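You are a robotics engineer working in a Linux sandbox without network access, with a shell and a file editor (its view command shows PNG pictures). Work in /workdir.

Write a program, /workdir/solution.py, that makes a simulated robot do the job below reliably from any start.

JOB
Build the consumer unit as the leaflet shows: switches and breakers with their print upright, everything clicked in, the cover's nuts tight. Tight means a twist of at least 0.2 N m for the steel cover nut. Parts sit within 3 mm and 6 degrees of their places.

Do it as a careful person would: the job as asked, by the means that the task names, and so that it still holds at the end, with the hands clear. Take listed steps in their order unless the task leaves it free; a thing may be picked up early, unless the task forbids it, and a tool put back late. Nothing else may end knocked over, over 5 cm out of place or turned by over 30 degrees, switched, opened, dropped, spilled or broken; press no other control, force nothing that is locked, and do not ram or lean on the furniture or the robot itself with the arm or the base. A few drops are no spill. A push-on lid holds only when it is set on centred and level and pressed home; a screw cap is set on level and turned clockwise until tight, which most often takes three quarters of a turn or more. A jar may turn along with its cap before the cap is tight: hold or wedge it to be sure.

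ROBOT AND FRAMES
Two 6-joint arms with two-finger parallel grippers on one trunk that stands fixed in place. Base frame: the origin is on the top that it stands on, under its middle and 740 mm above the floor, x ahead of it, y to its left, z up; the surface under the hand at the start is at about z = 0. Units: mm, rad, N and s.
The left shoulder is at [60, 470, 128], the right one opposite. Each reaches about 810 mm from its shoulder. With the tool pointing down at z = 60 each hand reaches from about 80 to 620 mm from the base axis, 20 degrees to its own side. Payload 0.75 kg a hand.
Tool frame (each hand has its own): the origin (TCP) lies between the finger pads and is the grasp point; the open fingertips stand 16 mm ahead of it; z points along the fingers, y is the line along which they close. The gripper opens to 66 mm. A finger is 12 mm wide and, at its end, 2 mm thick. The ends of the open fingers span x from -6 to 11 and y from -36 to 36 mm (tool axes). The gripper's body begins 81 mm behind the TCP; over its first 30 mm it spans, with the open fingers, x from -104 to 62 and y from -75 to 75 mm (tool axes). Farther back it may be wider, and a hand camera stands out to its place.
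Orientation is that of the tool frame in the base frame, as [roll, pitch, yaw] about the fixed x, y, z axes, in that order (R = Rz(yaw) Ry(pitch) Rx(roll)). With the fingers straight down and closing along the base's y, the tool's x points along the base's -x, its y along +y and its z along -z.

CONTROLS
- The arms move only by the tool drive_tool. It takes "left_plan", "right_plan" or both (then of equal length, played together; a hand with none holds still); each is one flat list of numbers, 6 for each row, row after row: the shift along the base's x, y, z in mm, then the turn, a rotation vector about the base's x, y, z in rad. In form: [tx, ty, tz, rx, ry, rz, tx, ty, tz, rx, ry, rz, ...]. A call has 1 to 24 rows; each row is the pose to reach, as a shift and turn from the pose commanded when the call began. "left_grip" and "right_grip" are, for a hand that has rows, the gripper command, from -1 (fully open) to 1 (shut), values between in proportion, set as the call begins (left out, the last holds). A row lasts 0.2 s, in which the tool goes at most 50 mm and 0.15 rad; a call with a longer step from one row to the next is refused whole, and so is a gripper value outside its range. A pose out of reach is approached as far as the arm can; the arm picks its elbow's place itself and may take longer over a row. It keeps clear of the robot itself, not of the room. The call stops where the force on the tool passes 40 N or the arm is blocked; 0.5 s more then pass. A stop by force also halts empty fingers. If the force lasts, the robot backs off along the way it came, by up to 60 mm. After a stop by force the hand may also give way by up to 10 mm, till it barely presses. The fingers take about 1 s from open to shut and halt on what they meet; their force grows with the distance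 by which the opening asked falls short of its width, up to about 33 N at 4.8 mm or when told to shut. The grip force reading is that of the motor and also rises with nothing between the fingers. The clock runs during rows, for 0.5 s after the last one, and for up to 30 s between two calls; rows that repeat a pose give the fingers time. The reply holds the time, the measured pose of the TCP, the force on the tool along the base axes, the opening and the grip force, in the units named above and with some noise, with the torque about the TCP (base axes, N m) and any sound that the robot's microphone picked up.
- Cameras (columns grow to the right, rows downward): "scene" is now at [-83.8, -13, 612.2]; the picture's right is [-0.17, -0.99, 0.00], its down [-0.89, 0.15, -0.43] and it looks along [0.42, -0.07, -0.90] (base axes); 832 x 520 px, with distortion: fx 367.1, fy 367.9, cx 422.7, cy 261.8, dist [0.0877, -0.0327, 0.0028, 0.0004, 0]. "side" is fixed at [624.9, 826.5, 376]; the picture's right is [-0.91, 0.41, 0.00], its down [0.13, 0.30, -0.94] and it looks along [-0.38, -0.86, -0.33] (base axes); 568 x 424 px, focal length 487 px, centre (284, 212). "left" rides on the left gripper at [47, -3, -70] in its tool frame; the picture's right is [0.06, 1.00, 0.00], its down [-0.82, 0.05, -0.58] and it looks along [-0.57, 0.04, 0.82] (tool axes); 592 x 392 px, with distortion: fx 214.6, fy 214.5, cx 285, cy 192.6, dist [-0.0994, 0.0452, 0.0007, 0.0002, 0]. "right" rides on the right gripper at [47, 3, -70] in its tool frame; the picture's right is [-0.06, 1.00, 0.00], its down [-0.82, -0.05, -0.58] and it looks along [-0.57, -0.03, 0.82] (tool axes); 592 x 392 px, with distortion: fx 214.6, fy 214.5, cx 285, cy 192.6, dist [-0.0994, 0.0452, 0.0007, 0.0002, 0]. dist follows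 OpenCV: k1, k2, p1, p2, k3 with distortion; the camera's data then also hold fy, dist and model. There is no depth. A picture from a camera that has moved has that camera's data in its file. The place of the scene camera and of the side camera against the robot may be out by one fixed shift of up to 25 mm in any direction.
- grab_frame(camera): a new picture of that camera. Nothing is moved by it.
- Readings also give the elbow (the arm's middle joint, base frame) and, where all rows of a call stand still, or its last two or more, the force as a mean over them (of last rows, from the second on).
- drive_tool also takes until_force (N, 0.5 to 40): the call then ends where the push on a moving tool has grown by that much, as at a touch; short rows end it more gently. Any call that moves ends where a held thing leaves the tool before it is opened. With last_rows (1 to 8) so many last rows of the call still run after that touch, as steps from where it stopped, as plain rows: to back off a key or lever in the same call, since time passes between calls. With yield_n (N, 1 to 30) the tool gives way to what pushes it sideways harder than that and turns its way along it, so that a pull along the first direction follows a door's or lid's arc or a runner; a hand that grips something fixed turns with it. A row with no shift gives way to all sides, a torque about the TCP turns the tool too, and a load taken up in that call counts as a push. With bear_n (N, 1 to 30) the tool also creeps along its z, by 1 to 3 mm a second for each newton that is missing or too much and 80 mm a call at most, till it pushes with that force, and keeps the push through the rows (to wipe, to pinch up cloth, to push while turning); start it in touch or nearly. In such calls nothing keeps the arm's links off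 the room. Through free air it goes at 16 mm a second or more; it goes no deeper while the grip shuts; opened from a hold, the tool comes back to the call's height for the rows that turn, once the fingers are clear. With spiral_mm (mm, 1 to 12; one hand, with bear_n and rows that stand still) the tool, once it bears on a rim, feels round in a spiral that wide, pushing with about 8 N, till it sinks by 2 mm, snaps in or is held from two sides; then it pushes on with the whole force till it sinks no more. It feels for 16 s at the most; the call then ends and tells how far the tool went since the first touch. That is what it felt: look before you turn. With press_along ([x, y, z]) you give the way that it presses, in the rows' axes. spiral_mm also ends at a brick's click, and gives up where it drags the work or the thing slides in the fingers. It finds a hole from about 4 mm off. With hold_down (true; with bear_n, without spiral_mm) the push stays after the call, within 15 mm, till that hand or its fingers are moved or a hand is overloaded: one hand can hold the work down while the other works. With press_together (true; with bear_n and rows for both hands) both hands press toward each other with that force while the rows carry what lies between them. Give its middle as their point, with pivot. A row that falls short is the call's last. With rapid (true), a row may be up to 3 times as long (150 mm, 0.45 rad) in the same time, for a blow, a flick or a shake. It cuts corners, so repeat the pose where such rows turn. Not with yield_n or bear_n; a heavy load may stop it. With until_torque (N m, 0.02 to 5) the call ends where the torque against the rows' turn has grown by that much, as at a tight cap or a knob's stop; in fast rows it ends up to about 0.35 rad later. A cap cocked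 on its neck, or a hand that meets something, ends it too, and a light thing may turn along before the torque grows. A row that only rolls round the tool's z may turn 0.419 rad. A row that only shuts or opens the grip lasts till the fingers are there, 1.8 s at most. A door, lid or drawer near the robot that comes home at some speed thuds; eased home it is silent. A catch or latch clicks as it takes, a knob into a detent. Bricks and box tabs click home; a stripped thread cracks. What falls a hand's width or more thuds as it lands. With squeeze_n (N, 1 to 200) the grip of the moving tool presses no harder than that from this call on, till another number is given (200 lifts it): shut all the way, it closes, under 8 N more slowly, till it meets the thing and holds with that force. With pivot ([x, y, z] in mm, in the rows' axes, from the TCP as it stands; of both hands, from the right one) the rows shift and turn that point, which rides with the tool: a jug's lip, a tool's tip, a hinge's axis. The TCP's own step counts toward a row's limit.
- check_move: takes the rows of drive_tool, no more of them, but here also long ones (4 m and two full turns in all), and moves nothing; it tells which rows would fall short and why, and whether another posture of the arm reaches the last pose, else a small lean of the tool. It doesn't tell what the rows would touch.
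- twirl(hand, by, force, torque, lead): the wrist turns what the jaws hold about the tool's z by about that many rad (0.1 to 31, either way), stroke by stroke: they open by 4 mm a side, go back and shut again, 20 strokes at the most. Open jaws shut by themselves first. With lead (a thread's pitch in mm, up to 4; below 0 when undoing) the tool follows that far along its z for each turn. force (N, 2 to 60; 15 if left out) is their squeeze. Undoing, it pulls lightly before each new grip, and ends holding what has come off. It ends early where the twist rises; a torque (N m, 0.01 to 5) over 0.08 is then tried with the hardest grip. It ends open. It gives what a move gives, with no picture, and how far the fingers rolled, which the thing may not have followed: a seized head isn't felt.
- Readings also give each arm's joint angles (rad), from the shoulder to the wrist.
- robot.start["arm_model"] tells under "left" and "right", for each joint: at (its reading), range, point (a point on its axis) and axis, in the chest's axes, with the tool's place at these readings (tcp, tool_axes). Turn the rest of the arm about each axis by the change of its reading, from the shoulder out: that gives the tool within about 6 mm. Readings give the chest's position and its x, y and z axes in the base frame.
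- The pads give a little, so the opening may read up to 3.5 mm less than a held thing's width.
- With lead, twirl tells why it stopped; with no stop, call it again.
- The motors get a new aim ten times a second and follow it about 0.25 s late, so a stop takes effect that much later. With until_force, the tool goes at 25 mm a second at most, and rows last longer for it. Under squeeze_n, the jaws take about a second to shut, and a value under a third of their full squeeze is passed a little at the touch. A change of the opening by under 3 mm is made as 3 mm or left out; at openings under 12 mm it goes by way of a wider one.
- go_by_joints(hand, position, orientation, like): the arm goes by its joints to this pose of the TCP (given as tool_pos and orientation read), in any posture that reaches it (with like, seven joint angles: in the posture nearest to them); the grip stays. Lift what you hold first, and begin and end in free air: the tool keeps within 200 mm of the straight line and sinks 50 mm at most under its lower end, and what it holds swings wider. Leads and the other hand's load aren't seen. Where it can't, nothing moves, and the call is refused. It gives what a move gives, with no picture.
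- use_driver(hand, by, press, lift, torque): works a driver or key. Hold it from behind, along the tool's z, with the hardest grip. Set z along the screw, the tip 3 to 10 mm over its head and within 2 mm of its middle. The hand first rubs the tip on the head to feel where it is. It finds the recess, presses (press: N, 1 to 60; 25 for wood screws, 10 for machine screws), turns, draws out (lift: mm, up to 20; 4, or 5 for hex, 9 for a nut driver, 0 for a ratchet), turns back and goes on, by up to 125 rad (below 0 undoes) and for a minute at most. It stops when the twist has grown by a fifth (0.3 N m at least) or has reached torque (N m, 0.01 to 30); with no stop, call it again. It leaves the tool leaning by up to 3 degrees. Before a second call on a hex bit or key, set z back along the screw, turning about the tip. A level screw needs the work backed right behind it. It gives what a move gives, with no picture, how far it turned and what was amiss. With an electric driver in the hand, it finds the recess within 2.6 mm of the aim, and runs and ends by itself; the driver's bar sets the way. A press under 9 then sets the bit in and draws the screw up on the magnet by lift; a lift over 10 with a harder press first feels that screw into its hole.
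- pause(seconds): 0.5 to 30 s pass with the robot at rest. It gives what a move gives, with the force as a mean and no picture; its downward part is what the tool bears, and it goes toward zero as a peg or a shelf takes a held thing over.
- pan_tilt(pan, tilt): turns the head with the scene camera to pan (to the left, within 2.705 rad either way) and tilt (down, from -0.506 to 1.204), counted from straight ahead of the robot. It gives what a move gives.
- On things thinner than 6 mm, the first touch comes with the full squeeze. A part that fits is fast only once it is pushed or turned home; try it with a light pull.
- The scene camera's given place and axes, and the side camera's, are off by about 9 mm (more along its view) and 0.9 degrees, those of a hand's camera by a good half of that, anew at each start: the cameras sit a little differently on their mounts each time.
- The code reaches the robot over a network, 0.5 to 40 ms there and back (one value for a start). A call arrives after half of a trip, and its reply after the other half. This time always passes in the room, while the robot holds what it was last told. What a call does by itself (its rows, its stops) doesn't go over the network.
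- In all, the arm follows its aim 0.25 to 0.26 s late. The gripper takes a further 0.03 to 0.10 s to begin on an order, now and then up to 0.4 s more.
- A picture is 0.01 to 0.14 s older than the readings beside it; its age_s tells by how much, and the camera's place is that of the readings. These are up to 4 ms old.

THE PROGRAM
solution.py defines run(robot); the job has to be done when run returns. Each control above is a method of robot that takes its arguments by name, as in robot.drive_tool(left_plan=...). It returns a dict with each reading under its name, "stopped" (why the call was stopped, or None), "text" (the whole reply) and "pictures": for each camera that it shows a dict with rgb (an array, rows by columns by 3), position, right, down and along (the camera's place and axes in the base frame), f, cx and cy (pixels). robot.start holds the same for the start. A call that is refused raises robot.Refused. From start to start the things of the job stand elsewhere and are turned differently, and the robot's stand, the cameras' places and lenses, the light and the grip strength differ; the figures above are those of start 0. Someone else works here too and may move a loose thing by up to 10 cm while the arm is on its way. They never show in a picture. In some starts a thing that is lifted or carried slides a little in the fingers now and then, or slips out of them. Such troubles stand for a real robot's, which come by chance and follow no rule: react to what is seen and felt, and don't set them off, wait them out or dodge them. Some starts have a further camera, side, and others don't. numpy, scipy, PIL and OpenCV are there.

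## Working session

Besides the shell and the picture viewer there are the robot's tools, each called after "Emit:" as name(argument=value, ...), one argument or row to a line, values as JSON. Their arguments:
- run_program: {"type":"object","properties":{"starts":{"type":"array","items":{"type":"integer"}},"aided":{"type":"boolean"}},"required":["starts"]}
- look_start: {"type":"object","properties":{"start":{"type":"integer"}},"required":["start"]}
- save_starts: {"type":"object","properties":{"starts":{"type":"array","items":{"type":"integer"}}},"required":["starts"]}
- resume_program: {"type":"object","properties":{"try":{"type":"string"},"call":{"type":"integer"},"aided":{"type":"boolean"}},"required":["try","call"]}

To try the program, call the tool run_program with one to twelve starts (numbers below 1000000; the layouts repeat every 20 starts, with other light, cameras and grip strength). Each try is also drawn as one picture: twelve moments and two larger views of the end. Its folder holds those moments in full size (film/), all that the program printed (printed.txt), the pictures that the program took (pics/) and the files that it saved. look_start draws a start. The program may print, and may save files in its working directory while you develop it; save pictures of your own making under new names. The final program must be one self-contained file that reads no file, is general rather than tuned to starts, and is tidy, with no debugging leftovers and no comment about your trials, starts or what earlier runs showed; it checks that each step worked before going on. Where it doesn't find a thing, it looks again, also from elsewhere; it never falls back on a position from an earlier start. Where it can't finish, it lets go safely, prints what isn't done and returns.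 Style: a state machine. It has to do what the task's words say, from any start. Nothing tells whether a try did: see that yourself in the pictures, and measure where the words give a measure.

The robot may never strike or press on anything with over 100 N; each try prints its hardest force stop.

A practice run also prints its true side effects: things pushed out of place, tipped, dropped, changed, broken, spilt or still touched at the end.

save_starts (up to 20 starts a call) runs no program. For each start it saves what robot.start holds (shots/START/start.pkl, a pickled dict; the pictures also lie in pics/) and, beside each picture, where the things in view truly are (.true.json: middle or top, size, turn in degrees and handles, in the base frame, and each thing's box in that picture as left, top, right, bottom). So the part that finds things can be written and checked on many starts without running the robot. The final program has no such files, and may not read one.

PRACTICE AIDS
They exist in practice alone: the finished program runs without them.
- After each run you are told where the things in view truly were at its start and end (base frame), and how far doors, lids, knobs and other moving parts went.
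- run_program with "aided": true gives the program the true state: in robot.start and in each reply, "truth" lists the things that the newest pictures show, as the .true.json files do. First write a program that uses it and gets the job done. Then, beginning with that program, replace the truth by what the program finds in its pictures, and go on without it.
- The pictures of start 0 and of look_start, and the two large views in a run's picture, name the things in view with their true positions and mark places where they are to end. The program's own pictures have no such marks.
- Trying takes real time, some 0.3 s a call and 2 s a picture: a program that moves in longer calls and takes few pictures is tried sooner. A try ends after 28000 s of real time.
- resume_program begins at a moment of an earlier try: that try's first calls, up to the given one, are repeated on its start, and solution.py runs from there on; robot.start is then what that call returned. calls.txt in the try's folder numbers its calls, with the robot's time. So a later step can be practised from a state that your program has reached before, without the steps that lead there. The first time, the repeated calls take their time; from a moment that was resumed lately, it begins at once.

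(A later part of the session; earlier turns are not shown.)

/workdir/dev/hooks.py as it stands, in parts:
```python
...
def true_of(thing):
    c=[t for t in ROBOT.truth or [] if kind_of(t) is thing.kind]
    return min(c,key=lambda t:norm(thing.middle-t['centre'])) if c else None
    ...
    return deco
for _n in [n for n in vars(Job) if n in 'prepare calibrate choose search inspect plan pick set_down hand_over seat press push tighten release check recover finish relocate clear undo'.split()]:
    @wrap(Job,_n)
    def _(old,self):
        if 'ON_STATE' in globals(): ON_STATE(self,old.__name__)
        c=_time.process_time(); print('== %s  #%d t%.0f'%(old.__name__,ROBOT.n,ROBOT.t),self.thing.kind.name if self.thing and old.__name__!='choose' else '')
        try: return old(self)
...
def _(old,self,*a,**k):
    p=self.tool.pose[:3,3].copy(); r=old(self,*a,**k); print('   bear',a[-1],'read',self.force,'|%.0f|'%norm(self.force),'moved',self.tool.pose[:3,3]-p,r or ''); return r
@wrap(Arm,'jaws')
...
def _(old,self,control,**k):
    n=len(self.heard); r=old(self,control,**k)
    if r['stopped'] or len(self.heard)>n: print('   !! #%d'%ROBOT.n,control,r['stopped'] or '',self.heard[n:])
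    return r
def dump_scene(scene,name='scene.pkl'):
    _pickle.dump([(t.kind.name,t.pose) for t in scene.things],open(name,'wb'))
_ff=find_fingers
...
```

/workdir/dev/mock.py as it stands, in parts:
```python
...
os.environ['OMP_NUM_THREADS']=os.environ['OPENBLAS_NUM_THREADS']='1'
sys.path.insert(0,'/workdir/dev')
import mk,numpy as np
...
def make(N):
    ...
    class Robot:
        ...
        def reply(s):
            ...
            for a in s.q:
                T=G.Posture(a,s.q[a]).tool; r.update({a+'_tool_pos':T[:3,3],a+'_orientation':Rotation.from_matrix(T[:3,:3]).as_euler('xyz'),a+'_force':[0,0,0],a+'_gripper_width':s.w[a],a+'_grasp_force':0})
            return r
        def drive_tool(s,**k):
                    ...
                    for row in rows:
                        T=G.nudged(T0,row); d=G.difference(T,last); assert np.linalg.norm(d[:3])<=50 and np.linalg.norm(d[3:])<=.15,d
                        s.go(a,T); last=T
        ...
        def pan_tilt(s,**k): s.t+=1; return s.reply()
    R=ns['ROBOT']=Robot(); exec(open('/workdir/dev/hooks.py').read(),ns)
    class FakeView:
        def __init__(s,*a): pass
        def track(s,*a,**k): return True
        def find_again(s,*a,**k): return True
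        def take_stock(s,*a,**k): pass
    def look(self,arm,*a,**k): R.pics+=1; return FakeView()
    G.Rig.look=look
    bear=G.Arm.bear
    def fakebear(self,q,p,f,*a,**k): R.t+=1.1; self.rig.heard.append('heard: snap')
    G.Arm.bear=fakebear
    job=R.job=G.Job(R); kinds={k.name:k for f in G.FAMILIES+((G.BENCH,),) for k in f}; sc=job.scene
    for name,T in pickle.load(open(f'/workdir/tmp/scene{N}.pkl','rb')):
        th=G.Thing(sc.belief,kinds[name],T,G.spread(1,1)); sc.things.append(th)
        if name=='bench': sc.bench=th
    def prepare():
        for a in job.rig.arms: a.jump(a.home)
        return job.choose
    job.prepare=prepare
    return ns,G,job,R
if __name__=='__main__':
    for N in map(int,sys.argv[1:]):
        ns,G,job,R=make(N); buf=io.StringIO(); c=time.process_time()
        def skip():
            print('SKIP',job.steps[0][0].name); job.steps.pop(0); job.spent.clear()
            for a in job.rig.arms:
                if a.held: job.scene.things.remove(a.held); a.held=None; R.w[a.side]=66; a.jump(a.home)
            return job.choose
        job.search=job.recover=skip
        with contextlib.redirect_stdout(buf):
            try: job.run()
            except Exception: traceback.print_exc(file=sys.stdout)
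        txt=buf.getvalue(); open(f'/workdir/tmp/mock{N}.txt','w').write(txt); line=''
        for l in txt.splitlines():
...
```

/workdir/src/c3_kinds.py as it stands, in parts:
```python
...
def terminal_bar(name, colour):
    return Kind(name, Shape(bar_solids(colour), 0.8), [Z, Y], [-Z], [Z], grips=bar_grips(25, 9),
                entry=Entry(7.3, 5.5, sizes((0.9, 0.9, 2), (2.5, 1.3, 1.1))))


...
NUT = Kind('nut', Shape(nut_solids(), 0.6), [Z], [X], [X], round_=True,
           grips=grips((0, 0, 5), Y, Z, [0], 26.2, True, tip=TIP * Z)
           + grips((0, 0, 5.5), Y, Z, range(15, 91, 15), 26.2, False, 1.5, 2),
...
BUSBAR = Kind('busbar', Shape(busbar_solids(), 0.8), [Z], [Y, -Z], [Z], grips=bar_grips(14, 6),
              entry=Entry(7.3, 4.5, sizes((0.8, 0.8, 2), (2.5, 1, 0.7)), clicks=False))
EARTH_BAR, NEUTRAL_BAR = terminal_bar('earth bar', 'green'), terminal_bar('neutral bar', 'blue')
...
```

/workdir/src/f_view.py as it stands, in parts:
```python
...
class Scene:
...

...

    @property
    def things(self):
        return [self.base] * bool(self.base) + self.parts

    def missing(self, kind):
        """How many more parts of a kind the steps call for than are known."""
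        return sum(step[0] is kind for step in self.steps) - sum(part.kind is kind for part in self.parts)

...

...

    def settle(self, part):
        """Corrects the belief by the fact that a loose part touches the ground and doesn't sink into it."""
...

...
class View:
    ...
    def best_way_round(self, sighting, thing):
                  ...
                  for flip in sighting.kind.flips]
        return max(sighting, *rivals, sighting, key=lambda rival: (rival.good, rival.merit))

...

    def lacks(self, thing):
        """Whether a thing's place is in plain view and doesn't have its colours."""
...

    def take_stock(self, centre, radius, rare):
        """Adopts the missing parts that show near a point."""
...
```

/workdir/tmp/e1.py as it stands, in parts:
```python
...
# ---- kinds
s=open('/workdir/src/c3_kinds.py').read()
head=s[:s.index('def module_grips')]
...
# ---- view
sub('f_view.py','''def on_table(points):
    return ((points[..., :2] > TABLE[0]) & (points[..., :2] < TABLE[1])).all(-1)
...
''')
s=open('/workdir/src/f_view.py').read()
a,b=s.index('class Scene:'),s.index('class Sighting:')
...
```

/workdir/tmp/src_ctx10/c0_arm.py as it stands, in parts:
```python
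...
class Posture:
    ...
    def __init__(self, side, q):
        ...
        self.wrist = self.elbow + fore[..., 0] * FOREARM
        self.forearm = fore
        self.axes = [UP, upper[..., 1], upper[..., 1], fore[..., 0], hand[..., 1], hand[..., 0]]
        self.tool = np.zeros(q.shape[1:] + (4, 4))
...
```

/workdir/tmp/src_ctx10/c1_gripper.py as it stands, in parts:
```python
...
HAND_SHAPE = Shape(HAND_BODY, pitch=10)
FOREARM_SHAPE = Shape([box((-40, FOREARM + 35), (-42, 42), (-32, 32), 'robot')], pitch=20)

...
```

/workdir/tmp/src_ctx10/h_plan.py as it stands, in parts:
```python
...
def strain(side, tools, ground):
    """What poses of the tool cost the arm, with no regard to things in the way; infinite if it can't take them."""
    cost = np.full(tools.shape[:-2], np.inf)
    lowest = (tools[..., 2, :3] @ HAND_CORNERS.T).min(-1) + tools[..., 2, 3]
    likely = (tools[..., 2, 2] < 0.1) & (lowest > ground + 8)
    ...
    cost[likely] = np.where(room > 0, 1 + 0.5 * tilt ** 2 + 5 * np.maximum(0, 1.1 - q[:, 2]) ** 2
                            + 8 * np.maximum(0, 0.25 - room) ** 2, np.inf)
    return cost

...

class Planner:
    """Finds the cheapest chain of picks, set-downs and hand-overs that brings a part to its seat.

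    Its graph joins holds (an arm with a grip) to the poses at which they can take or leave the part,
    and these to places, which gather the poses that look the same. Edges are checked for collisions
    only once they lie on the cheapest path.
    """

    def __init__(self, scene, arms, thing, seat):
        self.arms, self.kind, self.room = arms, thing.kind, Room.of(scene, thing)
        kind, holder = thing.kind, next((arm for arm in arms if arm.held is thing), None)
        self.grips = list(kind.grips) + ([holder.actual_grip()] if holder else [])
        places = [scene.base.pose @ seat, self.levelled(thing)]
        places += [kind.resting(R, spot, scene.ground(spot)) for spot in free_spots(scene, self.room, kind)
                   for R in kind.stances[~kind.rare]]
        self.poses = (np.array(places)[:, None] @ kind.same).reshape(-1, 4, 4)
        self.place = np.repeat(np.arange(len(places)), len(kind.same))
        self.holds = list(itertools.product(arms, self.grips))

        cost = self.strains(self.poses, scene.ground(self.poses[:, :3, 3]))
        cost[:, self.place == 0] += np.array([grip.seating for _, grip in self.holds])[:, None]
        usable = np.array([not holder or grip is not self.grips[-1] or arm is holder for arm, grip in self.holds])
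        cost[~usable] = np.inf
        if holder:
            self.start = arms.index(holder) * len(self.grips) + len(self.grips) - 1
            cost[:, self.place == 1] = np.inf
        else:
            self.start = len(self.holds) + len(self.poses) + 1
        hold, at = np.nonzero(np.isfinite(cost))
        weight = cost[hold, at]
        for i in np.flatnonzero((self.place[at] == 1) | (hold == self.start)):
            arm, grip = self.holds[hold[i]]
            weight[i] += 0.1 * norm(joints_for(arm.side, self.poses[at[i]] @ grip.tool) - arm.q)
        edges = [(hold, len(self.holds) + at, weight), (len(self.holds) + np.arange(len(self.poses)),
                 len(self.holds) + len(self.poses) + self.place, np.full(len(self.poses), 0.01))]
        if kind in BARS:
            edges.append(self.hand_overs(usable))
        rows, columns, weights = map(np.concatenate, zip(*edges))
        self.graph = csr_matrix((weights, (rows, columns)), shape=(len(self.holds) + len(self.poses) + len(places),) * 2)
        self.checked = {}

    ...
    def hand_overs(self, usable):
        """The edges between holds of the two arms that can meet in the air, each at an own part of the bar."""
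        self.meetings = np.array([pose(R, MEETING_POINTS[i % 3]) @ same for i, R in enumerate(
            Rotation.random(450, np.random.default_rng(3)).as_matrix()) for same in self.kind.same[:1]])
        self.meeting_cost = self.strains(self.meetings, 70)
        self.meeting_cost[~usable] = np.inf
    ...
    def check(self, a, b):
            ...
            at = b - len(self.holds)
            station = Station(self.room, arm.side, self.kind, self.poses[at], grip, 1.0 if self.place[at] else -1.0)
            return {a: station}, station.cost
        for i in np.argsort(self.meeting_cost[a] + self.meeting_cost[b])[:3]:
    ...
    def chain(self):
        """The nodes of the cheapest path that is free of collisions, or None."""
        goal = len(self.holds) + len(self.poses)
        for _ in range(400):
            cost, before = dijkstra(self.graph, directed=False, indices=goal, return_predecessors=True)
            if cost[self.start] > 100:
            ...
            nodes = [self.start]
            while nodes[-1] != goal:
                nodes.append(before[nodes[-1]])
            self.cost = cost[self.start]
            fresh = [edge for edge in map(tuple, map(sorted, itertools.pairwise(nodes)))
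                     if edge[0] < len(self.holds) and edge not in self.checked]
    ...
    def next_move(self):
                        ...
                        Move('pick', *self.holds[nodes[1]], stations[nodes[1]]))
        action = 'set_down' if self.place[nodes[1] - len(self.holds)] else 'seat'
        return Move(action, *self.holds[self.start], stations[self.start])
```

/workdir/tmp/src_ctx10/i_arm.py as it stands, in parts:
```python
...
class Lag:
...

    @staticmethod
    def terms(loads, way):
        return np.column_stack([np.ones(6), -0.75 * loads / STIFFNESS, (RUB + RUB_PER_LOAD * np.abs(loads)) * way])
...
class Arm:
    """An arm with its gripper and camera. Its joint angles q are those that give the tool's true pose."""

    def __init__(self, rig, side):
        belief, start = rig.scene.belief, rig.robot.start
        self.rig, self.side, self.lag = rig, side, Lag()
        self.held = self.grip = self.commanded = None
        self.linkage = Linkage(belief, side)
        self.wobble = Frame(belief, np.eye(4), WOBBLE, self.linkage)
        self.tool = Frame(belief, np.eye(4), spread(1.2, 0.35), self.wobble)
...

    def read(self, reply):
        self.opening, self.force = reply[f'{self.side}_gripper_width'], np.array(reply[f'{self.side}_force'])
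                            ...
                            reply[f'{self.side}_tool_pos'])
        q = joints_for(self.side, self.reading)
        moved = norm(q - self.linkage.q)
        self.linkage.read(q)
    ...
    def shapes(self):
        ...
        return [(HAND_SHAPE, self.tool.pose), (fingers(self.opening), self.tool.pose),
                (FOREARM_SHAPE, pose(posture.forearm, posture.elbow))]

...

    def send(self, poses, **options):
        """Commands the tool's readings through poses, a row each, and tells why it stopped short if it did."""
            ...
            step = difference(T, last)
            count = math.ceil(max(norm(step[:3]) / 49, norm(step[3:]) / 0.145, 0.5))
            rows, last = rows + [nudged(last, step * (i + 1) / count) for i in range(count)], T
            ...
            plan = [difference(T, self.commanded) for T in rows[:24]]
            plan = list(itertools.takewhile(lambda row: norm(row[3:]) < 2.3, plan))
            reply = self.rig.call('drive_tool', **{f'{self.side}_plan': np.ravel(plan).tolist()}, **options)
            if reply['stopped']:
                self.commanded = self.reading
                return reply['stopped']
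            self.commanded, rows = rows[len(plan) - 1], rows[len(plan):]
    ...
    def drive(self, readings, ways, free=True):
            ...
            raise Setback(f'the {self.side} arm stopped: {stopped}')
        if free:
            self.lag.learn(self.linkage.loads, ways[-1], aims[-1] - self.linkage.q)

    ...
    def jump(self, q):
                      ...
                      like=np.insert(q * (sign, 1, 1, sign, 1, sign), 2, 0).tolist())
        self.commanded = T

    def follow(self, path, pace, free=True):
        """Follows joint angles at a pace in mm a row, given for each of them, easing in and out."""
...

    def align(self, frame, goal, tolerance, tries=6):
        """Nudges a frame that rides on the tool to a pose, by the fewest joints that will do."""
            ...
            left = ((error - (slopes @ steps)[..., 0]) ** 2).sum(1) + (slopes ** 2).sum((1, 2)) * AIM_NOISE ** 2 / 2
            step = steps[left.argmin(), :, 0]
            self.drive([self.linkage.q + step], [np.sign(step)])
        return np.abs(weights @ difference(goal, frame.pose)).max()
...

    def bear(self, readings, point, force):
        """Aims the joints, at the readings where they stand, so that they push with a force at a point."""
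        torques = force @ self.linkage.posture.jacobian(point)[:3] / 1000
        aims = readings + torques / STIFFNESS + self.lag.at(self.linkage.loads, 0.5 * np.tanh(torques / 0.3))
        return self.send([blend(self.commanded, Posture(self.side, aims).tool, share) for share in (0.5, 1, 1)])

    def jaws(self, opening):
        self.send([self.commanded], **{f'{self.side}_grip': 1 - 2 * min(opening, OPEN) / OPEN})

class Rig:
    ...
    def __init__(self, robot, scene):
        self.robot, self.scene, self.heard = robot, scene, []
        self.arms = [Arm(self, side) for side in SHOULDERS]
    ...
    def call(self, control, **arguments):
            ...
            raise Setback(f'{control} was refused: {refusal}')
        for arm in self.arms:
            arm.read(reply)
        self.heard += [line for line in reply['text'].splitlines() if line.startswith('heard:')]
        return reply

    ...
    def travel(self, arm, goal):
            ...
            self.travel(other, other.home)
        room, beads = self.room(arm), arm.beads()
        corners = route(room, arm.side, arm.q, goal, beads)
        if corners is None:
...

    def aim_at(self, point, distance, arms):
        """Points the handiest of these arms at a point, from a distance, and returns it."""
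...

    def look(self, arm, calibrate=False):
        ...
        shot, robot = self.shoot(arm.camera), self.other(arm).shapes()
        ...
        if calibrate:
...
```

```bash
cd /workdir; cat > tmp/e2.py <<'E'
import sys; sys.path.insert(0,'/workdir/dev')
from ed import sub
sub('f_view.py',"max(sighting, *rivals, sighting, key","max([sighting, *rivals], key")
sub('c3_kinds.py',"Entry(7.3, 5.5,","Entry(7.3, 6,"); sub('c3_kinds.py',"Entry(7.3, 4.5,","Entry(7.3, 6,")
sub('c3_kinds.py',"grips((0, 0, 5), Y, Z, [0], 26.2","grips((0, 0, 5.5), Y, Z, [0], 26.2")
s=open('/workdir/src/f_view.py').read()
a,b=s.index('    def lacks(self'),s.index('    def take_stock(')
s=s[:a]+'''    def surface(self, thing):
        return Surface(self.picture, thing.kind.shape, inverse(self.camera.pose) @ thing.pose, self.placed(thing))

    def follow_up(self, thing):
        """Tracks a loose thing whose place is in plain view, and looks round for it if it has been moved."""
        if self.surface(thing).share > 0.5 and not self.track(thing, NUDGE):
            self.find_again(thing, 130)

'''+s[b:]
open('/workdir/src/f_view.py','w').write(s)

sub('c0_arm.py',"self.forearm = fore\n","self.upper_arm, self.forearm = upper, fore\n")
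sub('c1_gripper.py',"FOREARM_SHAPE = ","UPPER_ARM_SHAPE = Shape([box((-45, 100), (-60, 60), (-40, 335), 'robot')], pitch=20)\nFOREARM_SHAPE = ")

# ---- planner
sub('h_plan.py','''                            + 8 * np.maximum(0, 0.25 - room) ** 2, np.inf)
''','''                            + 8 * np.maximum(0, 0.25 - room) ** 2 + 2 * (tilt > 1.1) * (ground < 50), np.inf)
''')
sub('h_plan.py','''    cost = np.full(tools.shape[:-2], np.inf)
''','''    cost = np.full(tools.shape[:-2], np.inf)
''')
sub('h_plan.py',"2 * (tilt > 1.1) * (ground < 50)","2 * (tilt > 1.1) * (lowest[likely] < 70)")
s=open('/workdir/src/h_plan.py').read()
a,b=s.index('class Planner:'),s.index('    @staticmethod\n    def levelled')
s=s[:a]+'''class Planner:
    """Finds the cheapest chain of picks, set-downs and hand-overs that brings a part to a seat, or to any free spot.

    Its graph joins holds (an arm with a grip) to the poses at which they can take or leave the part,
    and these to places, which gather the poses that look the same: the goal, where the part is now, and
    others. Edges are checked for collisions only once they lie on the cheapest path; least is the gap
    that they must leave. After setbacks, chance has a say in the costs, so that other ways are tried.
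    """

    def __init__(self, scene, arms, thing, seat, least, setbacks):
        self.arms, self.kind, self.room = arms, thing.kind, Room.of(scene, thing)
        self.seats, self.least, self.checked = seat is not None, least, {}
        kind, holder = thing.kind, next((arm for arm in arms if arm.held is thing), None)
        self.grips = list(kind.grips) + ([holder.actual_grip()] if holder else [])
        self.holds = list(itertools.product(arms, self.grips))
        usable = np.array([not holder or grip is not self.grips[-1] or arm is holder for arm, grip in self.holds])
        places = [(0, scene.base.pose @ seat)] if self.seats else []
        places += [] if holder else [(1, self.levelled(thing))]
        stances = itertools.product(free_spots(scene, self.room, kind), kind.stances[~kind.rare])
        places += [((i + 2) * self.seats, kind.resting(R, spot, scene.ground(spot))) for i, (spot, R) in enumerate(stances)]
        self.place = np.repeat([number for number, _ in places], len(kind.same))
        self.poses = np.array([T @ same for _, T in places for same in kind.same]).reshape(-1, 4, 4)
        self.goal = len(self.holds) + len(self.poses)
        self.start = (arms.index(holder) + 1) * len(self.grips) - 1 if holder else self.goal + 1

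        cost = self.strains(self.poses, scene.ground(self.poses[:, :3, 3]))
        cost[~usable] = np.inf
        if self.seats:
            cost[:, self.place == 0] += [[self.seating(grip, same) for same in kind.same] for _, grip in self.holds]
        hold, at = np.nonzero(np.isfinite(cost))
        weight = cost[hold, at]
        for i in np.flatnonzero((self.place[at] == 1) | (hold == self.start)):
            arm, grip = self.holds[hold[i]]
            weight[i] += 0.1 * norm(joints_for(arm.side, self.poses[at[i]] @ grip.tool) - arm.q)
        edges = [(hold, len(self.holds) + at, weight)] + ([self.hand_overs(usable)] if kind in BARS else [])
        rows, columns, weights = map(np.concatenate, zip(*edges))
        weights += np.random.default_rng(setbacks).random(len(weights)) * min(setbacks, 3) * 0.6
        self.graph = csr_matrix((np.append(weights, np.full(len(self.poses), 0.01)), (
            np.append(rows, np.arange(len(self.holds), self.goal)), np.append(columns, self.goal + self.place))),
            shape=(self.goal + len(places) + 2,) * 2)

    def seating(self, grip, same):
        """What a grip costs at the seat; more if the hand leans over the modules that are in already."""
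        return grip.seating * (4 if self.kind in MODULES and (same @ grip.tool)[0, 2] > 0 else 1)

'''+s[b:]
s=s.replace('''        self.meetings = np.array([pose(R, MEETING_POINTS[i % 3]) @ same for i, R in enumerate(
            Rotation.random(450, np.random.default_rng(3)).as_matrix()) for same in self.kind.same[:1]])
''','''        self.meetings = np.array([pose(R, MEETING_POINTS[i % 3]) for i, R in enumerate(
            Rotation.random(450, np.random.default_rng(3)).as_matrix())])
''')
s=s.replace('''            station = Station(self.room, arm.side, self.kind, self.poses[at], grip, 1.0 if self.place[at] else -1.0)
''','''            least = self.least - 2 * (self.seats and self.place[at] == 0)
            station = Station(self.room, arm.side, self.kind, self.poses[at], grip, least)
''')
s=s.replace('''        goal = len(self.holds) + len(self.poses)
        for _ in range(400):
            cost, before = dijkstra(self.graph, directed=False, indices=goal, return_predecessors=True)''','''        for _ in range(400):
            cost, before = dijkstra(self.graph, directed=False, indices=self.goal, return_predecessors=True)''')
s=s.replace("while nodes[-1] != goal:","while nodes[-1] != self.goal:").replace("            self.cost = cost[self.start]\n","")
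s=s.replace("action = 'set_down' if self.place[nodes[1] - len(self.holds)] else 'seat'","action = 'seat' if self.seats and self.place[nodes[1] - len(self.holds)] == 0 else 'set_down'")
open('/workdir/src/h_plan.py','w').write(s)

# ---- arm
sub('i_arm.py','''        self.held = self.grip = self.commanded = None
''','''        self.held = self.grip = self.commanded = None
        self.calibrated = self.shut = self.adrift = False
''')
sub('i_arm.py','''"""An arm with its gripper and camera. Its joint angles q are those that give the tool's true pose."""''','''"""An arm with its gripper and camera. Its joint angles q are those that give the tool's true pose.

    It is adrift after a stop, which leaves it unclear what it was last told.
    """''')
sub('i_arm.py','''        q = joints_for(self.side, self.reading)
        moved''','''        self.twist = -self.reading[:3, 2] @ reply[f'{self.side}_ft_torque']
        q = joints_for(self.side, self.reading)
        moved''')
sub('i_arm.py','''                (FOREARM_SHAPE, pose(posture.forearm, posture.elbow))]''','''                (FOREARM_SHAPE, pose(posture.forearm, posture.elbow)),
                (UPPER_ARM_SHAPE, pose(posture.upper_arm, posture.shoulder))]''')
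sub('i_arm.py','def send(self, poses, **options):','def send(self, poses, turn=0.145, **options):')
sub('i_arm.py','norm(step[3:]) / 0.145, 0.5','norm(step[3:]) / turn, 0.5')
sub('i_arm.py','norm(row[3:]) < 2.3','norm(row[3:]) < 2.85')
sub('i_arm.py','''                self.commanded = self.reading
''','''                self.commanded, self.adrift = self.reading, True
''')
sub('i_arm.py','''        self.commanded = T

    def follow''','''        self.commanded, self.adrift = T, False

    def follow''')
sub('i_arm.py','''        if free:
            self.lag''','''        if free and not self.adrift:
            self.lag''')
sub('i_arm.py','''    def align(self, frame, goal, tolerance, tries=6):''','''    def align(self, frame, goal, tolerance, tries=6):''')
sub('i_arm.py','''            step = steps[left.argmin(), :, 0]
''','''            if left.min() > 0.75 * error @ error:
                break
            step = steps[left.argmin(), :, 0]
''')
sub('i_arm.py','''    def bear(self, readings, point, force):
        """Aims the joints, at the readings where they stand, so that they push with a force at a point."""
        torques = force @ self.linkage.posture.jacobian(point)[:3] / 1000
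        aims = readings + torques''','''    def bear(self, force):
        """Aims the joints, from where they stand, so that they push the held part down with a force."""
        torques = -force * self.linkage.posture.jacobian(self.held.middle)[2] / 1000
        aims = self.linkage.q + torques''')
sub('i_arm.py','''    def jaws(self, opening):
''','''    def roll(self, to, **options):
        """Turns the wrist alone to an angle, and tells why it stopped short if it did."""
        start = joints_for(self.side, self.commanded)[5]
        angles = np.linspace(0, to - start, math.ceil(abs(to - start) / 0.4) + 1)[1:]
        return self.send([self.commanded @ pose(rot_z(angle)) for angle in angles], 0.41, **options)

    def wring(self, twist):
        """Turns the wrist on in small steps till its torque reads that much, and tells whether it came to that."""
        for _ in range(10):
            step = min((twist - self.twist) / STIFFNESS[5], 0.05) + 0.015
            self.roll(min(joints_for(self.side, self.commanded)[5] + step, 3.05))
            if self.twist > twist:
                return True
        return False

    def jaws(self, opening):
        self.shut = opening == 0
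''')
sub('i_arm.py','''self.robot, self.scene, self.heard = robot, scene, []''','''self.robot, self.scene, self.clicks = robot, scene, 0''')
sub('i_arm.py','''        for arm in self.arms:
            arm.read(reply)
        self.heard += [line for line in reply['text'].splitlines() if line.startswith('heard:')]
''','''        if control != 'grab_frame':
            for arm in self.arms:
                arm.read(reply)
        self.clicks += any(line.startswith('heard:') and ('snap' in line or 'click' in line)
                           for line in reply['text'].splitlines())
''')
sub('i_arm.py','''        room, beads = self.room(arm), arm.beads()
''','''        if arm.adrift:
            with contextlib.suppress(Setback):
                arm.jump(joints_for(arm.side, arm.commanded))
        room, beads = self.room(arm), arm.beads()
''')
s=open('/workdir/src/i_arm.py').read()
a,b=s.index('    def aim_at('),s.index('    def look(')
s=s[:a]+'''    def park(self):
        for arm in self.arms:
            if norm(arm.q - arm.home) > 0.2:
                self.travel(arm, arm.home)

    def withdraw(self, arm):
        """Takes a hand away from whatever it is near: upward with its part, else backward and letting go."""
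        if arm.shut and not arm.held and arm.opening > 3:
            arm.jaws(arm.opening + 10)
        room = self.room(arm)
        if room.clearance(*beads_at(arm.side, arm.q[None], arm.beads()))[0] < 15:
            for way in [UP] * bool(arm.held) + [-arm.tool.pose[:3, 2], UP]:
                with contextlib.suppress(Setback):
                    return arm.glide([shifted(arm.tool.pose, 50 * way)], 8, False)

    def aim_at(self, point, distance, arms, blindness=lambda eye: 0):
        """Points the handiest of these arms at a point, from a distance, and returns it."""
        tools = np.array([pose(R, point - R @ (-0.2 * distance, 0, distance)) for R in (
            pointing(facing, lean) for facing in np.arange(12) * pi / 6 for lean in (0, 0.3, 0.6, 0.9))])
        options = []
        for arm in arms:
            q = joints_for(arm.side, tools)
            costs = strain(arm.side, tools, 0) + 0.15 * norm(q - arm.q, axis=1)
            options += [(cost + blindness((tool @ arm.camera.local)[:3, 3]), arm, goal)
                        for cost, tool, goal in zip(costs, tools, q) if np.isfinite(cost)]
        for _, arm, goal in sorted(options, key=lambda option: option[0]):
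            if Room.of(self.scene, None).clearance(*beads_at(arm.side, goal[None], hand_beads(OPEN)))[0] > 22:
                self.travel(arm, goal)
                if arm.opening < OPEN - 3:
                    arm.jaws(OPEN)
                return arm
        if distance > 300:
            raise Setback('no hand can look there')
        return self.aim_at(point, distance + 40, arms, blindness)

    def shoot(self, camera):
        return self.call('grab_frame', camera=camera.name)['pictures'][camera.name]

    def overview(self, aim=None):
        """A view from the head, after turning it to a pan and tilt if these are given."""
        if aim:
            self.call('pan_tilt', pan=aim[0], tilt=aim[1])
        shot, robot = self.shoot(self.head), [shape for arm in self.arms for shape in arm.shapes()]
        if aim:
            self.head.put(camera_pose(shot), spread(16, 1))
            view = View(self.scene, self.head, shot, robot)
            self.head.balance(view.picture.colours(view.over_table()))
        return View(self.scene, self.head, shot, robot)

'''+s[b:]
s=s.replace('''    def look(self, arm, calibrate=False):
        """A view from a hand; to calibrate is to find its fingers and its colour cast in it first."""''','''    def look(self, arm):
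        """A view from a hand; until it is calibrated, its fingers and its colour cast are found in it first."""''').replace("        if calibrate:\n","        if not arm.calibrated:\n")
open('/workdir/src/i_arm.py','w').write(s)

sub('f_view.py','''    def settle(self, part):''','''    def blindness(self, part, eye):
        """How poor the view of a part is from a place: hidden, untelling, or the same as an earlier one."""
        points = apply(part.pose, part.kind.shape.face[:20]) - eye
        others = [(thing.kind.shape, shifted(thing.pose, -eye)) for thing in self.things if thing is not part]
        hidden = (cast(others, unit(points))[0] < norm(points, axis=1)).mean()
        return 4 * hidden + 8 * part.untold(eye) + 2 * sum(norm(eye - vantage) < 70 for vantage in part.vantages)

    def settle(self, part):''')
E
python3 tmp/e2.py
cat > src/j_job.py <<'E'


# ---------------------------------------------------------------- the job

HEAD_AIMS = ((0.0, 1.0), (0.3, 0.95), (-0.3, 0.95))
SWEEP = np.array([(x, y, 0) for y in (0, 230, -230, 420, -420) for x in (380, 200, 550)])
PRESSES = (20, 28, 34, 34, 38)
STROKE, TIGHT = 2.78, 0.42
PATIENCE = 70


class Job:
    """The state machine: each state is a method that does one thing and returns the next state.

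    spent counts the states that the step at hand has gone through.
    """

    def __init__(self, robot):
        self.scene = Scene()
        self.rig = Rig(robot, self.scene)
        self.part = self.move = self.clicks = None
        self.last_seen = TABLE.mean(0)
        self.spent = collections.Counter()

    def run(self):
        state = self.prepare
        while state:
            self.spent[state.__name__] += 1
            if self.spent.total() > PATIENCE or self.spent['prepare'] > 6 or self.spent['search'] > 6:
                state = self.give_up
            try:
                state = state()
            except (Setback, np.linalg.LinAlgError) as setback:
                print(f'Setback: {setback}')
                state = self.recover

    @property
    def wanted(self):
        return self.scene.steps[0][0]

    @property
    def holder(self):
        return next((arm for arm in self.rig.arms if arm.held), None)

    @property
    def clicked(self):
        """Whether a click was heard since the part came to its seat."""
        return self.clicks is not None and self.rig.clicks > self.clicks

    # Finding things

    def prepare(self):
        """Clears the head's view, and finds the mat, the base and the parts in it."""
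        scene = self.scene
        for arm in self.rig.arms:
            arm.jump(arm.home)
        view = self.rig.overview(HEAD_AIMS[(self.spent['prepare'] - 1) % len(HEAD_AIMS)])
        if not scene.bench and (sighting := view.find_bench()):
            scene.bench = view.adopt(sighting)
        if not scene.bench or not (sighting := next(view.find([BASE], TABLE.mean(0), 620), None)):
            return self.prepare
        scene.base = view.adopt(sighting)
        view.take_stock(TABLE.mean(0), 620, False)
        return self.choose

    def calibrate(self):
        """Lets a hand find its fingers and the base, which ties its camera and its arm to the rest."""
        arm, base = next(arm for arm in self.rig.arms if not arm.calibrated), self.scene.base
        for distance in (190, 150, 220):
            self.rig.aim_at(base.middle - 30 * UP, distance, [arm])
            if self.rig.look(arm).track(base):
                arm.calibrated = True
                return self.choose
        raise Setback(f'the {arm.side} hand does not see the base')

    def survey(self):
        """Looks from the head for what has been moved, or is still missing."""
        scene = self.scene
        if self.spent['recover'] > 1:
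            self.rig.park()
        view = self.rig.overview()
        for thing in scene.things:
            if not thing.parent and (view.surface(thing).match < 0.7 or thing is scene.base and self.spent['recover']):
                view.follow_up(thing)
        view.take_stock(TABLE.mean(0), 620, True)
        return self.plan if self.holder else self.choose

    def choose(self):
        """Takes a part for the next step, leaving its like to the last seat of that kind; else one that may be it."""
        scene = self.scene
        if not all(arm.calibrated for arm in self.rig.arms):
            return self.calibrate
        family = next(family for family in FAMILIES if self.wanted in family)
        parts = [part for part in scene.parts if part.kind is self.wanted] or [
            part for part in scene.parts if part.kind in family and not part.vantages
            and (scene.missing(part.kind) < 0 or self.spent['search'] > 1)]
        if not parts:
            return self.search
        seats = [scene.base.pose @ seat for kind, seat in scene.steps if kind is self.wanted]
        self.part = min(parts, key=lambda part: part.middle @ (seats[-1] - seats[0])[:3, 3] - 1e6 * self.is_in(part))
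        return self.inspect

    def search(self):
        """Looks for a missing part, in turn from the head and with the hands all over the table."""
        kind, scene, rig = self.wanted, self.scene, self.rig
        if self.spent['search'] % 2:
            rig.park()
            rig.overview().take_stock(TABLE.mean(0), 620, True)
            return self.choose
        seat = scene.base.pose @ scene.steps[0][1]
        view = rig.look(rig.aim_at(seat[:3, 3], 130, rig.arms))
        view.follow_up(scene.base)
        sighting = Sighting(view, kind, shifted(seat, 3 * UP), spread(5, 10), view.placed(), tries=3)
        if sighting.good and sighting.fit.match > 0.8:
            scene.parts.append(view.adopt(sighting))
        for spot in [np.append(self.last_seen[:2], 0), *sorted(SWEEP, key=lambda spot: norm(spot[:2] - self.last_seen[:2]))]:
            if any(part.kind is kind for part in scene.parts):
                break
            rig.look(rig.aim_at(spot, 160, rig.arms)).take_stock(spot, 170, True)
        return self.choose

    def inspect(self):
        """Has a close look at the part and at what stands round it, and more looks if that leaves doubt."""
        part, scene = self.part, self.scene
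        arm = self.rig.aim_at(part.middle, 65 + 0.7 * part.kind.shape.radius, self.rig.arms,
                              functools.partial(scene.blindness, part))
        view, eye = self.rig.look(arm), arm.camera.pose[:3, 3]
        part.vantages.append(eye)
        if not view.find_again(part, 20) and not view.find_again(part, 130):
            if len(part.vantages) % 2:
                return self.inspect
            self.lose(part)
            return self.choose
        for other in scene.things:
            if other is not part and norm(other.middle - part.middle) < 70 + other.kind.shape.radius:
                view.follow_up(other)
        if part.untold(eye) > 0.12 and len(part.vantages) < 3:
            return self.inspect
        return self.plan if part.kind is self.wanted else self.choose

    def lose(self, part):
        self.last_seen = part.middle
        self.scene.parts.remove(part)

    # Moving a part

    def next_move(self, seat):
        for least in (1.0, -2.0):
            if move := Planner(self.scene, self.rig.arms, self.part, seat, least, self.spent['recover']).next_move():
                return move
        raise Setback(f'no way was found to move the {self.part.kind.name}')

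    def plan(self):
        if self.part.kind is not self.wanted and not self.holder:
            return self.choose
        self.move = self.next_move(self.scene.steps[0][1] if self.part.kind is self.wanted else None)
        return getattr(self, self.move.action)

    def pick(self):
        (_, arm, grip, station, _), part, rig = self.move, self.part, self.rig
        part.local = station.at
        rig.travel(arm, station.empty.path[-1])
        if not rig.look(arm).track(part, NUDGE):
            return self.inspect
        station = Station(rig.room(arm, part), arm.side, part.kind, part.pose, grip, station.least - 1)
        if np.isinf(station.cost):
            return self.plan
        self.grasp(arm, grip, station.opening)
        if self.is_in(part) and np.isfinite(grip.seating):
            self.move, self.clicks = self.move._replace(station=station), rig.clicks
            return self.tighten if part.kind is NUT else self.press
        arm.follow(np.vstack([arm.q, station.laden.path[1:]]), 12)
        self.watch(arm)
        return self.plan

    def grasp(self, arm, grip, opening):
        """Brings the open fingers round the part, under the camera's eye, and shuts them."""
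        part, tool = self.part, grip.tool
        before = shifted(tool, -(reach_in(part.kind, tool) + 4) * tool[:3, 2])
        arm.jaws(opening)
        arm.glide([part.pose @ before])
        if not self.rig.look(arm).track(part, NUDGE):
            raise Setback(f'the {part.kind.name} is not where it was')
        arm.align(arm.tool, part.pose @ before, sizes((2.5, 1.5, 4), 2.5), 3)
        arm.glide([part.pose @ shifted(tool, -3 * tool[:3, 2])])
        self.rig.look(arm).track(part, NUDGE)
        arm.align(arm.tool, part.pose @ tool, sizes((1.0, 1.2, 1.3), 1.5))
        arm.jaws(0)
        if not -4.5 < arm.opening - grip.width < 3:
            raise Setback(f'the fingers shut to {arm.opening} mm on the {part.kind.name}')
        held = inverse(arm.tool.pose) @ part.pose
        held = pose(rot_between(held[:3, :3] @ tool[:3, 1], Y)) @ shifted(held, -Y * apply(held, tool[:3, 3])[1])
        self.rig.other(arm).held = None
        part.put(held, spread((1.5, 0.5, 1.5), (1.5, 4, 1.5)), arm.tool)
        arm.held, arm.grip = part, grip

    def watch(self, arm):
        """Checks that the part is still in the fingers, measures how it sits there, and returns the view."""
        part, view = arm.held, self.rig.look(arm)
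        about_tips = lever(part.local[:3, 3] - TIP)
        part.loosen(about_tips @ spread((0.5, 0.1, 0.5), (0.3, 1.5, 0.3)) @ about_tips.T)
        if arm.opening < arm.grip.width - 4.5 or not any(
                view.track(part, about_tips @ spread((5, 0.5, 5), (3, swing, 3)) @ about_tips.T) for swing in (10, 30)):
            if arm.opening < arm.grip.width - 4.5:
                raise Setback(f'the {part.kind.name} has left the fingers')
        return view

    def let_go(self, arm, opening):
        """Opens the fingers and draws them off the part."""
        part = self.part
        arm.held = None
        arm.jaws(opening)
        way = Exit(self.rig.room(arm, part), arm.side, part.kind, part.pose, arm.tool.pose, arm.opening, False)
        if way.path is None:
            arm.glide([shifted(arm.tool.pose, -40 * arm.tool.pose[:3, 2])])
        else:
            arm.follow(way.path, 12)

    def set_down(self):
        (_, arm, _, station, _), part, at = self.move, self.part, self.move.station.at
        self.rig.travel(arm, station.laden.path[-1])
        self.watch(arm)
        if self.has_slid():
            return self.plan
        arm.glide([shifted(at, 6 * UP) @ inverse(part.local)])
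        arm.align(part, shifted(at, 6 * UP), sizes((5, 5, 3), (1.5, 1.5, 180)), 3)
        if arm.lower(part, shifted(at, -2 * UP)) > 7:
            raise Setback(f'the {part.kind.name} does not come down')
        part.put(*self.scene.laid(part.kind, at[:3, :3], part.middle, 3, 4))
        self.let_go(arm, station.opening)
        return self.plan if self.rig.look(arm).track(part, NUDGE) else self.inspect

    def has_slid(self):
        """Whether the part sits so differently in the fingers that the planned move no longer holds."""
        return (np.abs(difference(inverse(self.part.local), self.move.grip.tool)) > sizes(4, 6)).any()

    def hand_over(self):
        giver, (_, taker, grip, _, _), part, rig = self.move.arm, self.move.taker, self.part, self.rig
        rig.travel(giver, joints_for(giver.side, self.move.station.tool))
        self.watch(giver)
        station = Station(rig.room(taker, part), taker.side, part.kind, part.pose, grip, 1.0, lifts=False)
        if np.isinf(station.cost):
            raise Setback(f'the {taker.side} hand has no room to take the {part.kind.name}')
        rig.travel(taker, station.empty.path[-1])
        if not rig.look(taker).track(part):
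            raise Setback(f'the {taker.side} hand does not see the {part.kind.name}')
        self.grasp(taker, grip, station.opening)
        self.let_go(giver, giver.grip.width + 12)
        self.watch(taker)
        return self.plan

    # Building it in

    def seat_of(self, part):
        """The pose in the base, among those that look the same, at which a part would be seated."""
        seats, local = self.scene.steps[0][1] @ part.kind.same, inverse(self.scene.base.pose) @ part.pose
        return seats[(seats[:, :3, :3] * local[:3, :3]).sum((1, 2)).argmax()]

    def off_seat(self, part):
        """The step from its seat to where a part is, in the base's axes."""
        step = difference(inverse(self.scene.base.pose) @ part.pose, self.seat_of(part))
        return step * (1, 1, 1, 1, 1, not part.kind.round)

    def is_in(self, part):
        """Whether a part is inside what guides it to its seat."""
        step = self.off_seat(part)
        return part.kind is self.wanted and step[2] < part.kind.entry.inside and (np.abs(step) < sizes((4, 4, 99), 7)).all()

    def over_seat(self, offset):
        """The held part's pose at an offset from its seat."""
        return self.scene.base.pose @ shifted(self.seat_of(self.part), offset + X * self.part.kind.entry.aside)

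    def find_seat(self, arm):
        """Measures the held part and the base in one picture, and returns the view."""
        base, view = self.scene.base, self.watch(arm)
        base.loosen(spread((0.3, 0.3, 0), (0, 0, 0.1)))
        if not view.track(base, NUDGE):
            raise Setback('the base is not where it was')
        return view

    def seat(self):
        """Brings the part over its seat, making sure once more that it is the right one and the right way round."""
        arm, part = self.move.arm, self.part
        self.rig.travel(arm, self.move.station.laden.path[-1])
        view = self.find_seat(arm)
        if part.kind in TWINS:
            known = view.sight(part)
            best = view.best_way_round(view.sight(part, or_twin=True), part)
            if best.good and best.merit > known.merit + 0.15 * abs(known.merit):
                part.kind, part.local = best.kind, inverse(arm.tool.pose) @ best.pose
                arm.grip = arm.grip._replace(tool=inverse(part.local))
                return self.plan
        if self.has_slid():
            return self.plan
        aside, low = 6 * X * (part.kind in MODULES), part.kind.entry.meets + 6
        heights = (max(self.off_seat(part)[2] - 10, low + 5), low)
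        arm.glide([self.over_seat(aside + height * UP) @ inverse(part.local) for height in heights])
        self.clicks = self.rig.clicks
        return self.insert

    def insert(self):
        """Lines the part up just above what guides it in and lowers it; each new attempt aims a little differently."""
        arm, part, attempt = self.move.arm, self.part, self.spent['insert'] - 1
        entry, stray = part.kind.entry, rot_z(2.4 * attempt) @ Y * min(attempt, 1)
        for _ in range(3):
            self.find_seat(arm)
            before = arm.linkage.q
            arm.align(part, self.over_seat(stray + (entry.meets + 3) * UP), entry.tolerance)
            if norm(arm.linkage.q - before) < 0.02:
                break
        arm.lower(part, self.over_seat(stray - 2.5 * UP))
        self.find_seat(arm)
        if self.clicked or self.is_in(part):
            return self.tighten if part.kind is NUT else self.press
        return self.lift

    def lift(self):
        """Lifts a part that did not go in, to try again; every third time it is gripped anew."""
        arm, part = self.move.arm, self.part
        arm.glide([shifted(arm.tool.pose, (part.kind.entry.meets + 4 - min(self.off_seat(part)[2], 4)) * UP)], 5, False)
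        if self.spent['lift'] % 3 and np.isfinite(arm.actual_grip().seating):
            return self.insert
        arm.grip = arm.grip._replace(seating=np.inf)
        raise Setback(f'the {part.kind.name} does not go into its seat')

    def press(self):
        """Presses the part home, harder and harder till it clicks, if it is one that does."""
        arm, clicks = self.move.arm, self.part.kind.entry.clicks
        force = PRESSES[0]
        for wanted in PRESSES[1:] + PRESSES[-1:]:
            if self.clicked or arm.bear(force) or not clicks:
                break
            force += np.clip(wanted - arm.force[2], 0, 14)
        arm.bear(2)
        return self.release if self.clicked or not clicks else self.lift

    def tighten(self):
        """Screws the nut down stroke by stroke, till the wrist's torque shows that it is tight."""
        arm = self.move.arm
        for _ in range(14):
            arm.bear(3.5)
            if arm.roll(STROKE, until_torque=0.2) and arm.wring(TIGHT):
                return self.release
            arm.bear(0)
            arm.jaws(arm.grip.width + 6.5)
            arm.roll(-STROKE)
            arm.jaws(0)
            if arm.opening < arm.grip.width - 4.5:
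                break
        self.release()
        self.part.put(self.part.pose, spread(4, 3))
        raise Setback('the nut does not get tight')

    def release(self):
        part, seat = self.part, self.seat_of(self.part)
        part.put(seat, spread(2, 3), self.scene.base)
        self.let_go(self.move.arm, self.move.station.opening - 4 * (part.kind is NUT))
        return self.check

    def check(self):
        """Ticks the step off if the part has clicked in or is seen in its seat."""
        part, scene = self.part, self.scene
        view = self.rig.look(self.move.arm)
        scene.base.loosen(spread((1, 1, 0), (0, 0, 0.4)))
        view.track(scene.base, NUDGE)
        seen = view.track(part, spread(4, 8)) and (np.abs(self.off_seat(part)) < sizes((3, 3, 3.5 + (part.kind is NUT)), 6)).all()
        if not (seen or self.clicked and part.kind.entry.clicks):
            part.put(part.pose, spread(3, 3))
            raise Setback(f'the {part.kind.name} is not seen in its seat')
        scene.build_in(part)
        self.spent.clear()
        self.clicks = None
        for part in scene.parts:
            part.vantages.clear()
        return self.survey if scene.steps else self.finish

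    # When things go wrong, and at the end

    def recover(self):
        """Gets the hands clear, so that the step can be taken up again from what is seen."""
        if not self.scene.base:
            return self.prepare
        if self.clicked and self.part.kind.entry.clicks:
            return self.release if self.holder else self.check
        if self.part and self.part.parent is self.scene.base:
            self.part.put(self.part.pose, spread(3, 3))
        if arm := self.holder:
            arm.jaws(0)
            if arm.opening < arm.grip.width - 4.5:
                arm.held = None
                self.lose(self.part)
        for arm in sorted(self.rig.arms, key=lambda arm: bool(arm.held)):
            self.rig.withdraw(arm)
        self.clicks = None
        return self.survey

    def give_up(self):
        """Sets down what a hand holds, and tells what is not done."""
        for _ in range(3):
            with contextlib.suppress(Setback):
                if self.holder:
                    self.rig.withdraw(self.holder)
                    self.move = self.next_move(None)
                    getattr(self, self.move.action)()
        with contextlib.suppress(Setback):
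            if arm := self.holder:
                arm.lower(arm.held, arm.held.kind.resting(arm.held.pose[:3, :3], arm.held.middle, 0))
                self.let_go(arm, OPEN)
        print('Not done:', ', '.join(kind.name for kind, _ in self.scene.steps))
        return self.finish()

    def finish(self):
        with contextlib.suppress(Setback):
            if self.scene.base:
                self.rig.park()
        return None


def run(robot):
    Job(robot).run()
E
python3 - <<'E'
import sys; sys.path.insert(0,'/workdir/dev')
from ed import sub
sub('j_job.py','''        if arm.opening < arm.grip.width - 4.5 or not any(
                view.track(part, about_tips @ spread((5, 0.5, 5), (3, swing, 3)) @ about_tips.T) for swing in (10, 30)):
            if arm.opening < arm.grip.width - 4.5:
                raise Setback(f'the {part.kind.name} has left the fingers')
        return view
''','''        if arm.emptied:
            raise Setback(f'the {part.kind.name} has left the fingers')
        for swing in (10, 30):
            if view.track(part, about_tips @ spread((5, 0.5, 5), (3, swing, 3)) @ about_tips.T):
                break
        return view
''')
sub('j_job.py','if arm.opening < arm.grip.width - 4.5:','if arm.emptied:',2)
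sub('i_arm.py','''    def read(self, reply):''','''    @property
    def emptied(self):
        """Whether the fingers have shut farther than the grip on the part allows."""
        return self.opening < self.grip.width - 5

    def read(self, reply):''')
H='/workdir/dev/hooks.py'
sub(H,"'prepare calibrate choose search inspect plan pick set_down hand_over seat press push tighten release check recover finish relocate clear undo'","'prepare calibrate survey choose search inspect plan pick set_down hand_over seat insert lift press tighten release check recover give_up finish clear'")
sub(H,"self.thing.kind.name if self.thing and old.__name__!='choose' else '')","self.part.kind.name if self.part and old.__name__ not in('choose','survey','search','calibrate') else '')")
sub(H,"if kind_of(t) is thing.kind]","if kind_of(t) and kind_of(t).name==thing.kind.name]")
sub(H,"""    n=len(self.heard); r=old(self,control,**k)
    if r['stopped'] or len(self.heard)>n: print('   !! #%d'%ROBOT.n,control,r['stopped'] or '',self.heard[n:])""","""    r=old(self,control,**k); h=[l for l in r['text'].splitlines() if l.startswith('heard')]
    if r.get('stopped') or h: print('   !! #%d'%ROBOT.n,control,r.get('stopped') or '',h)""")
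sub(H,"[(t.kind.name,t.pose) for t in scene.things]","[(t.kind.name,t.pose) for t in [scene.bench]+scene.things]")
sub(H,"print('   bear',a[-1],","print('   bear %.0f'%a[-1],")
open(H,'a').write('''
@wrap(Arm,'roll')
def _(old,self,to,**k):
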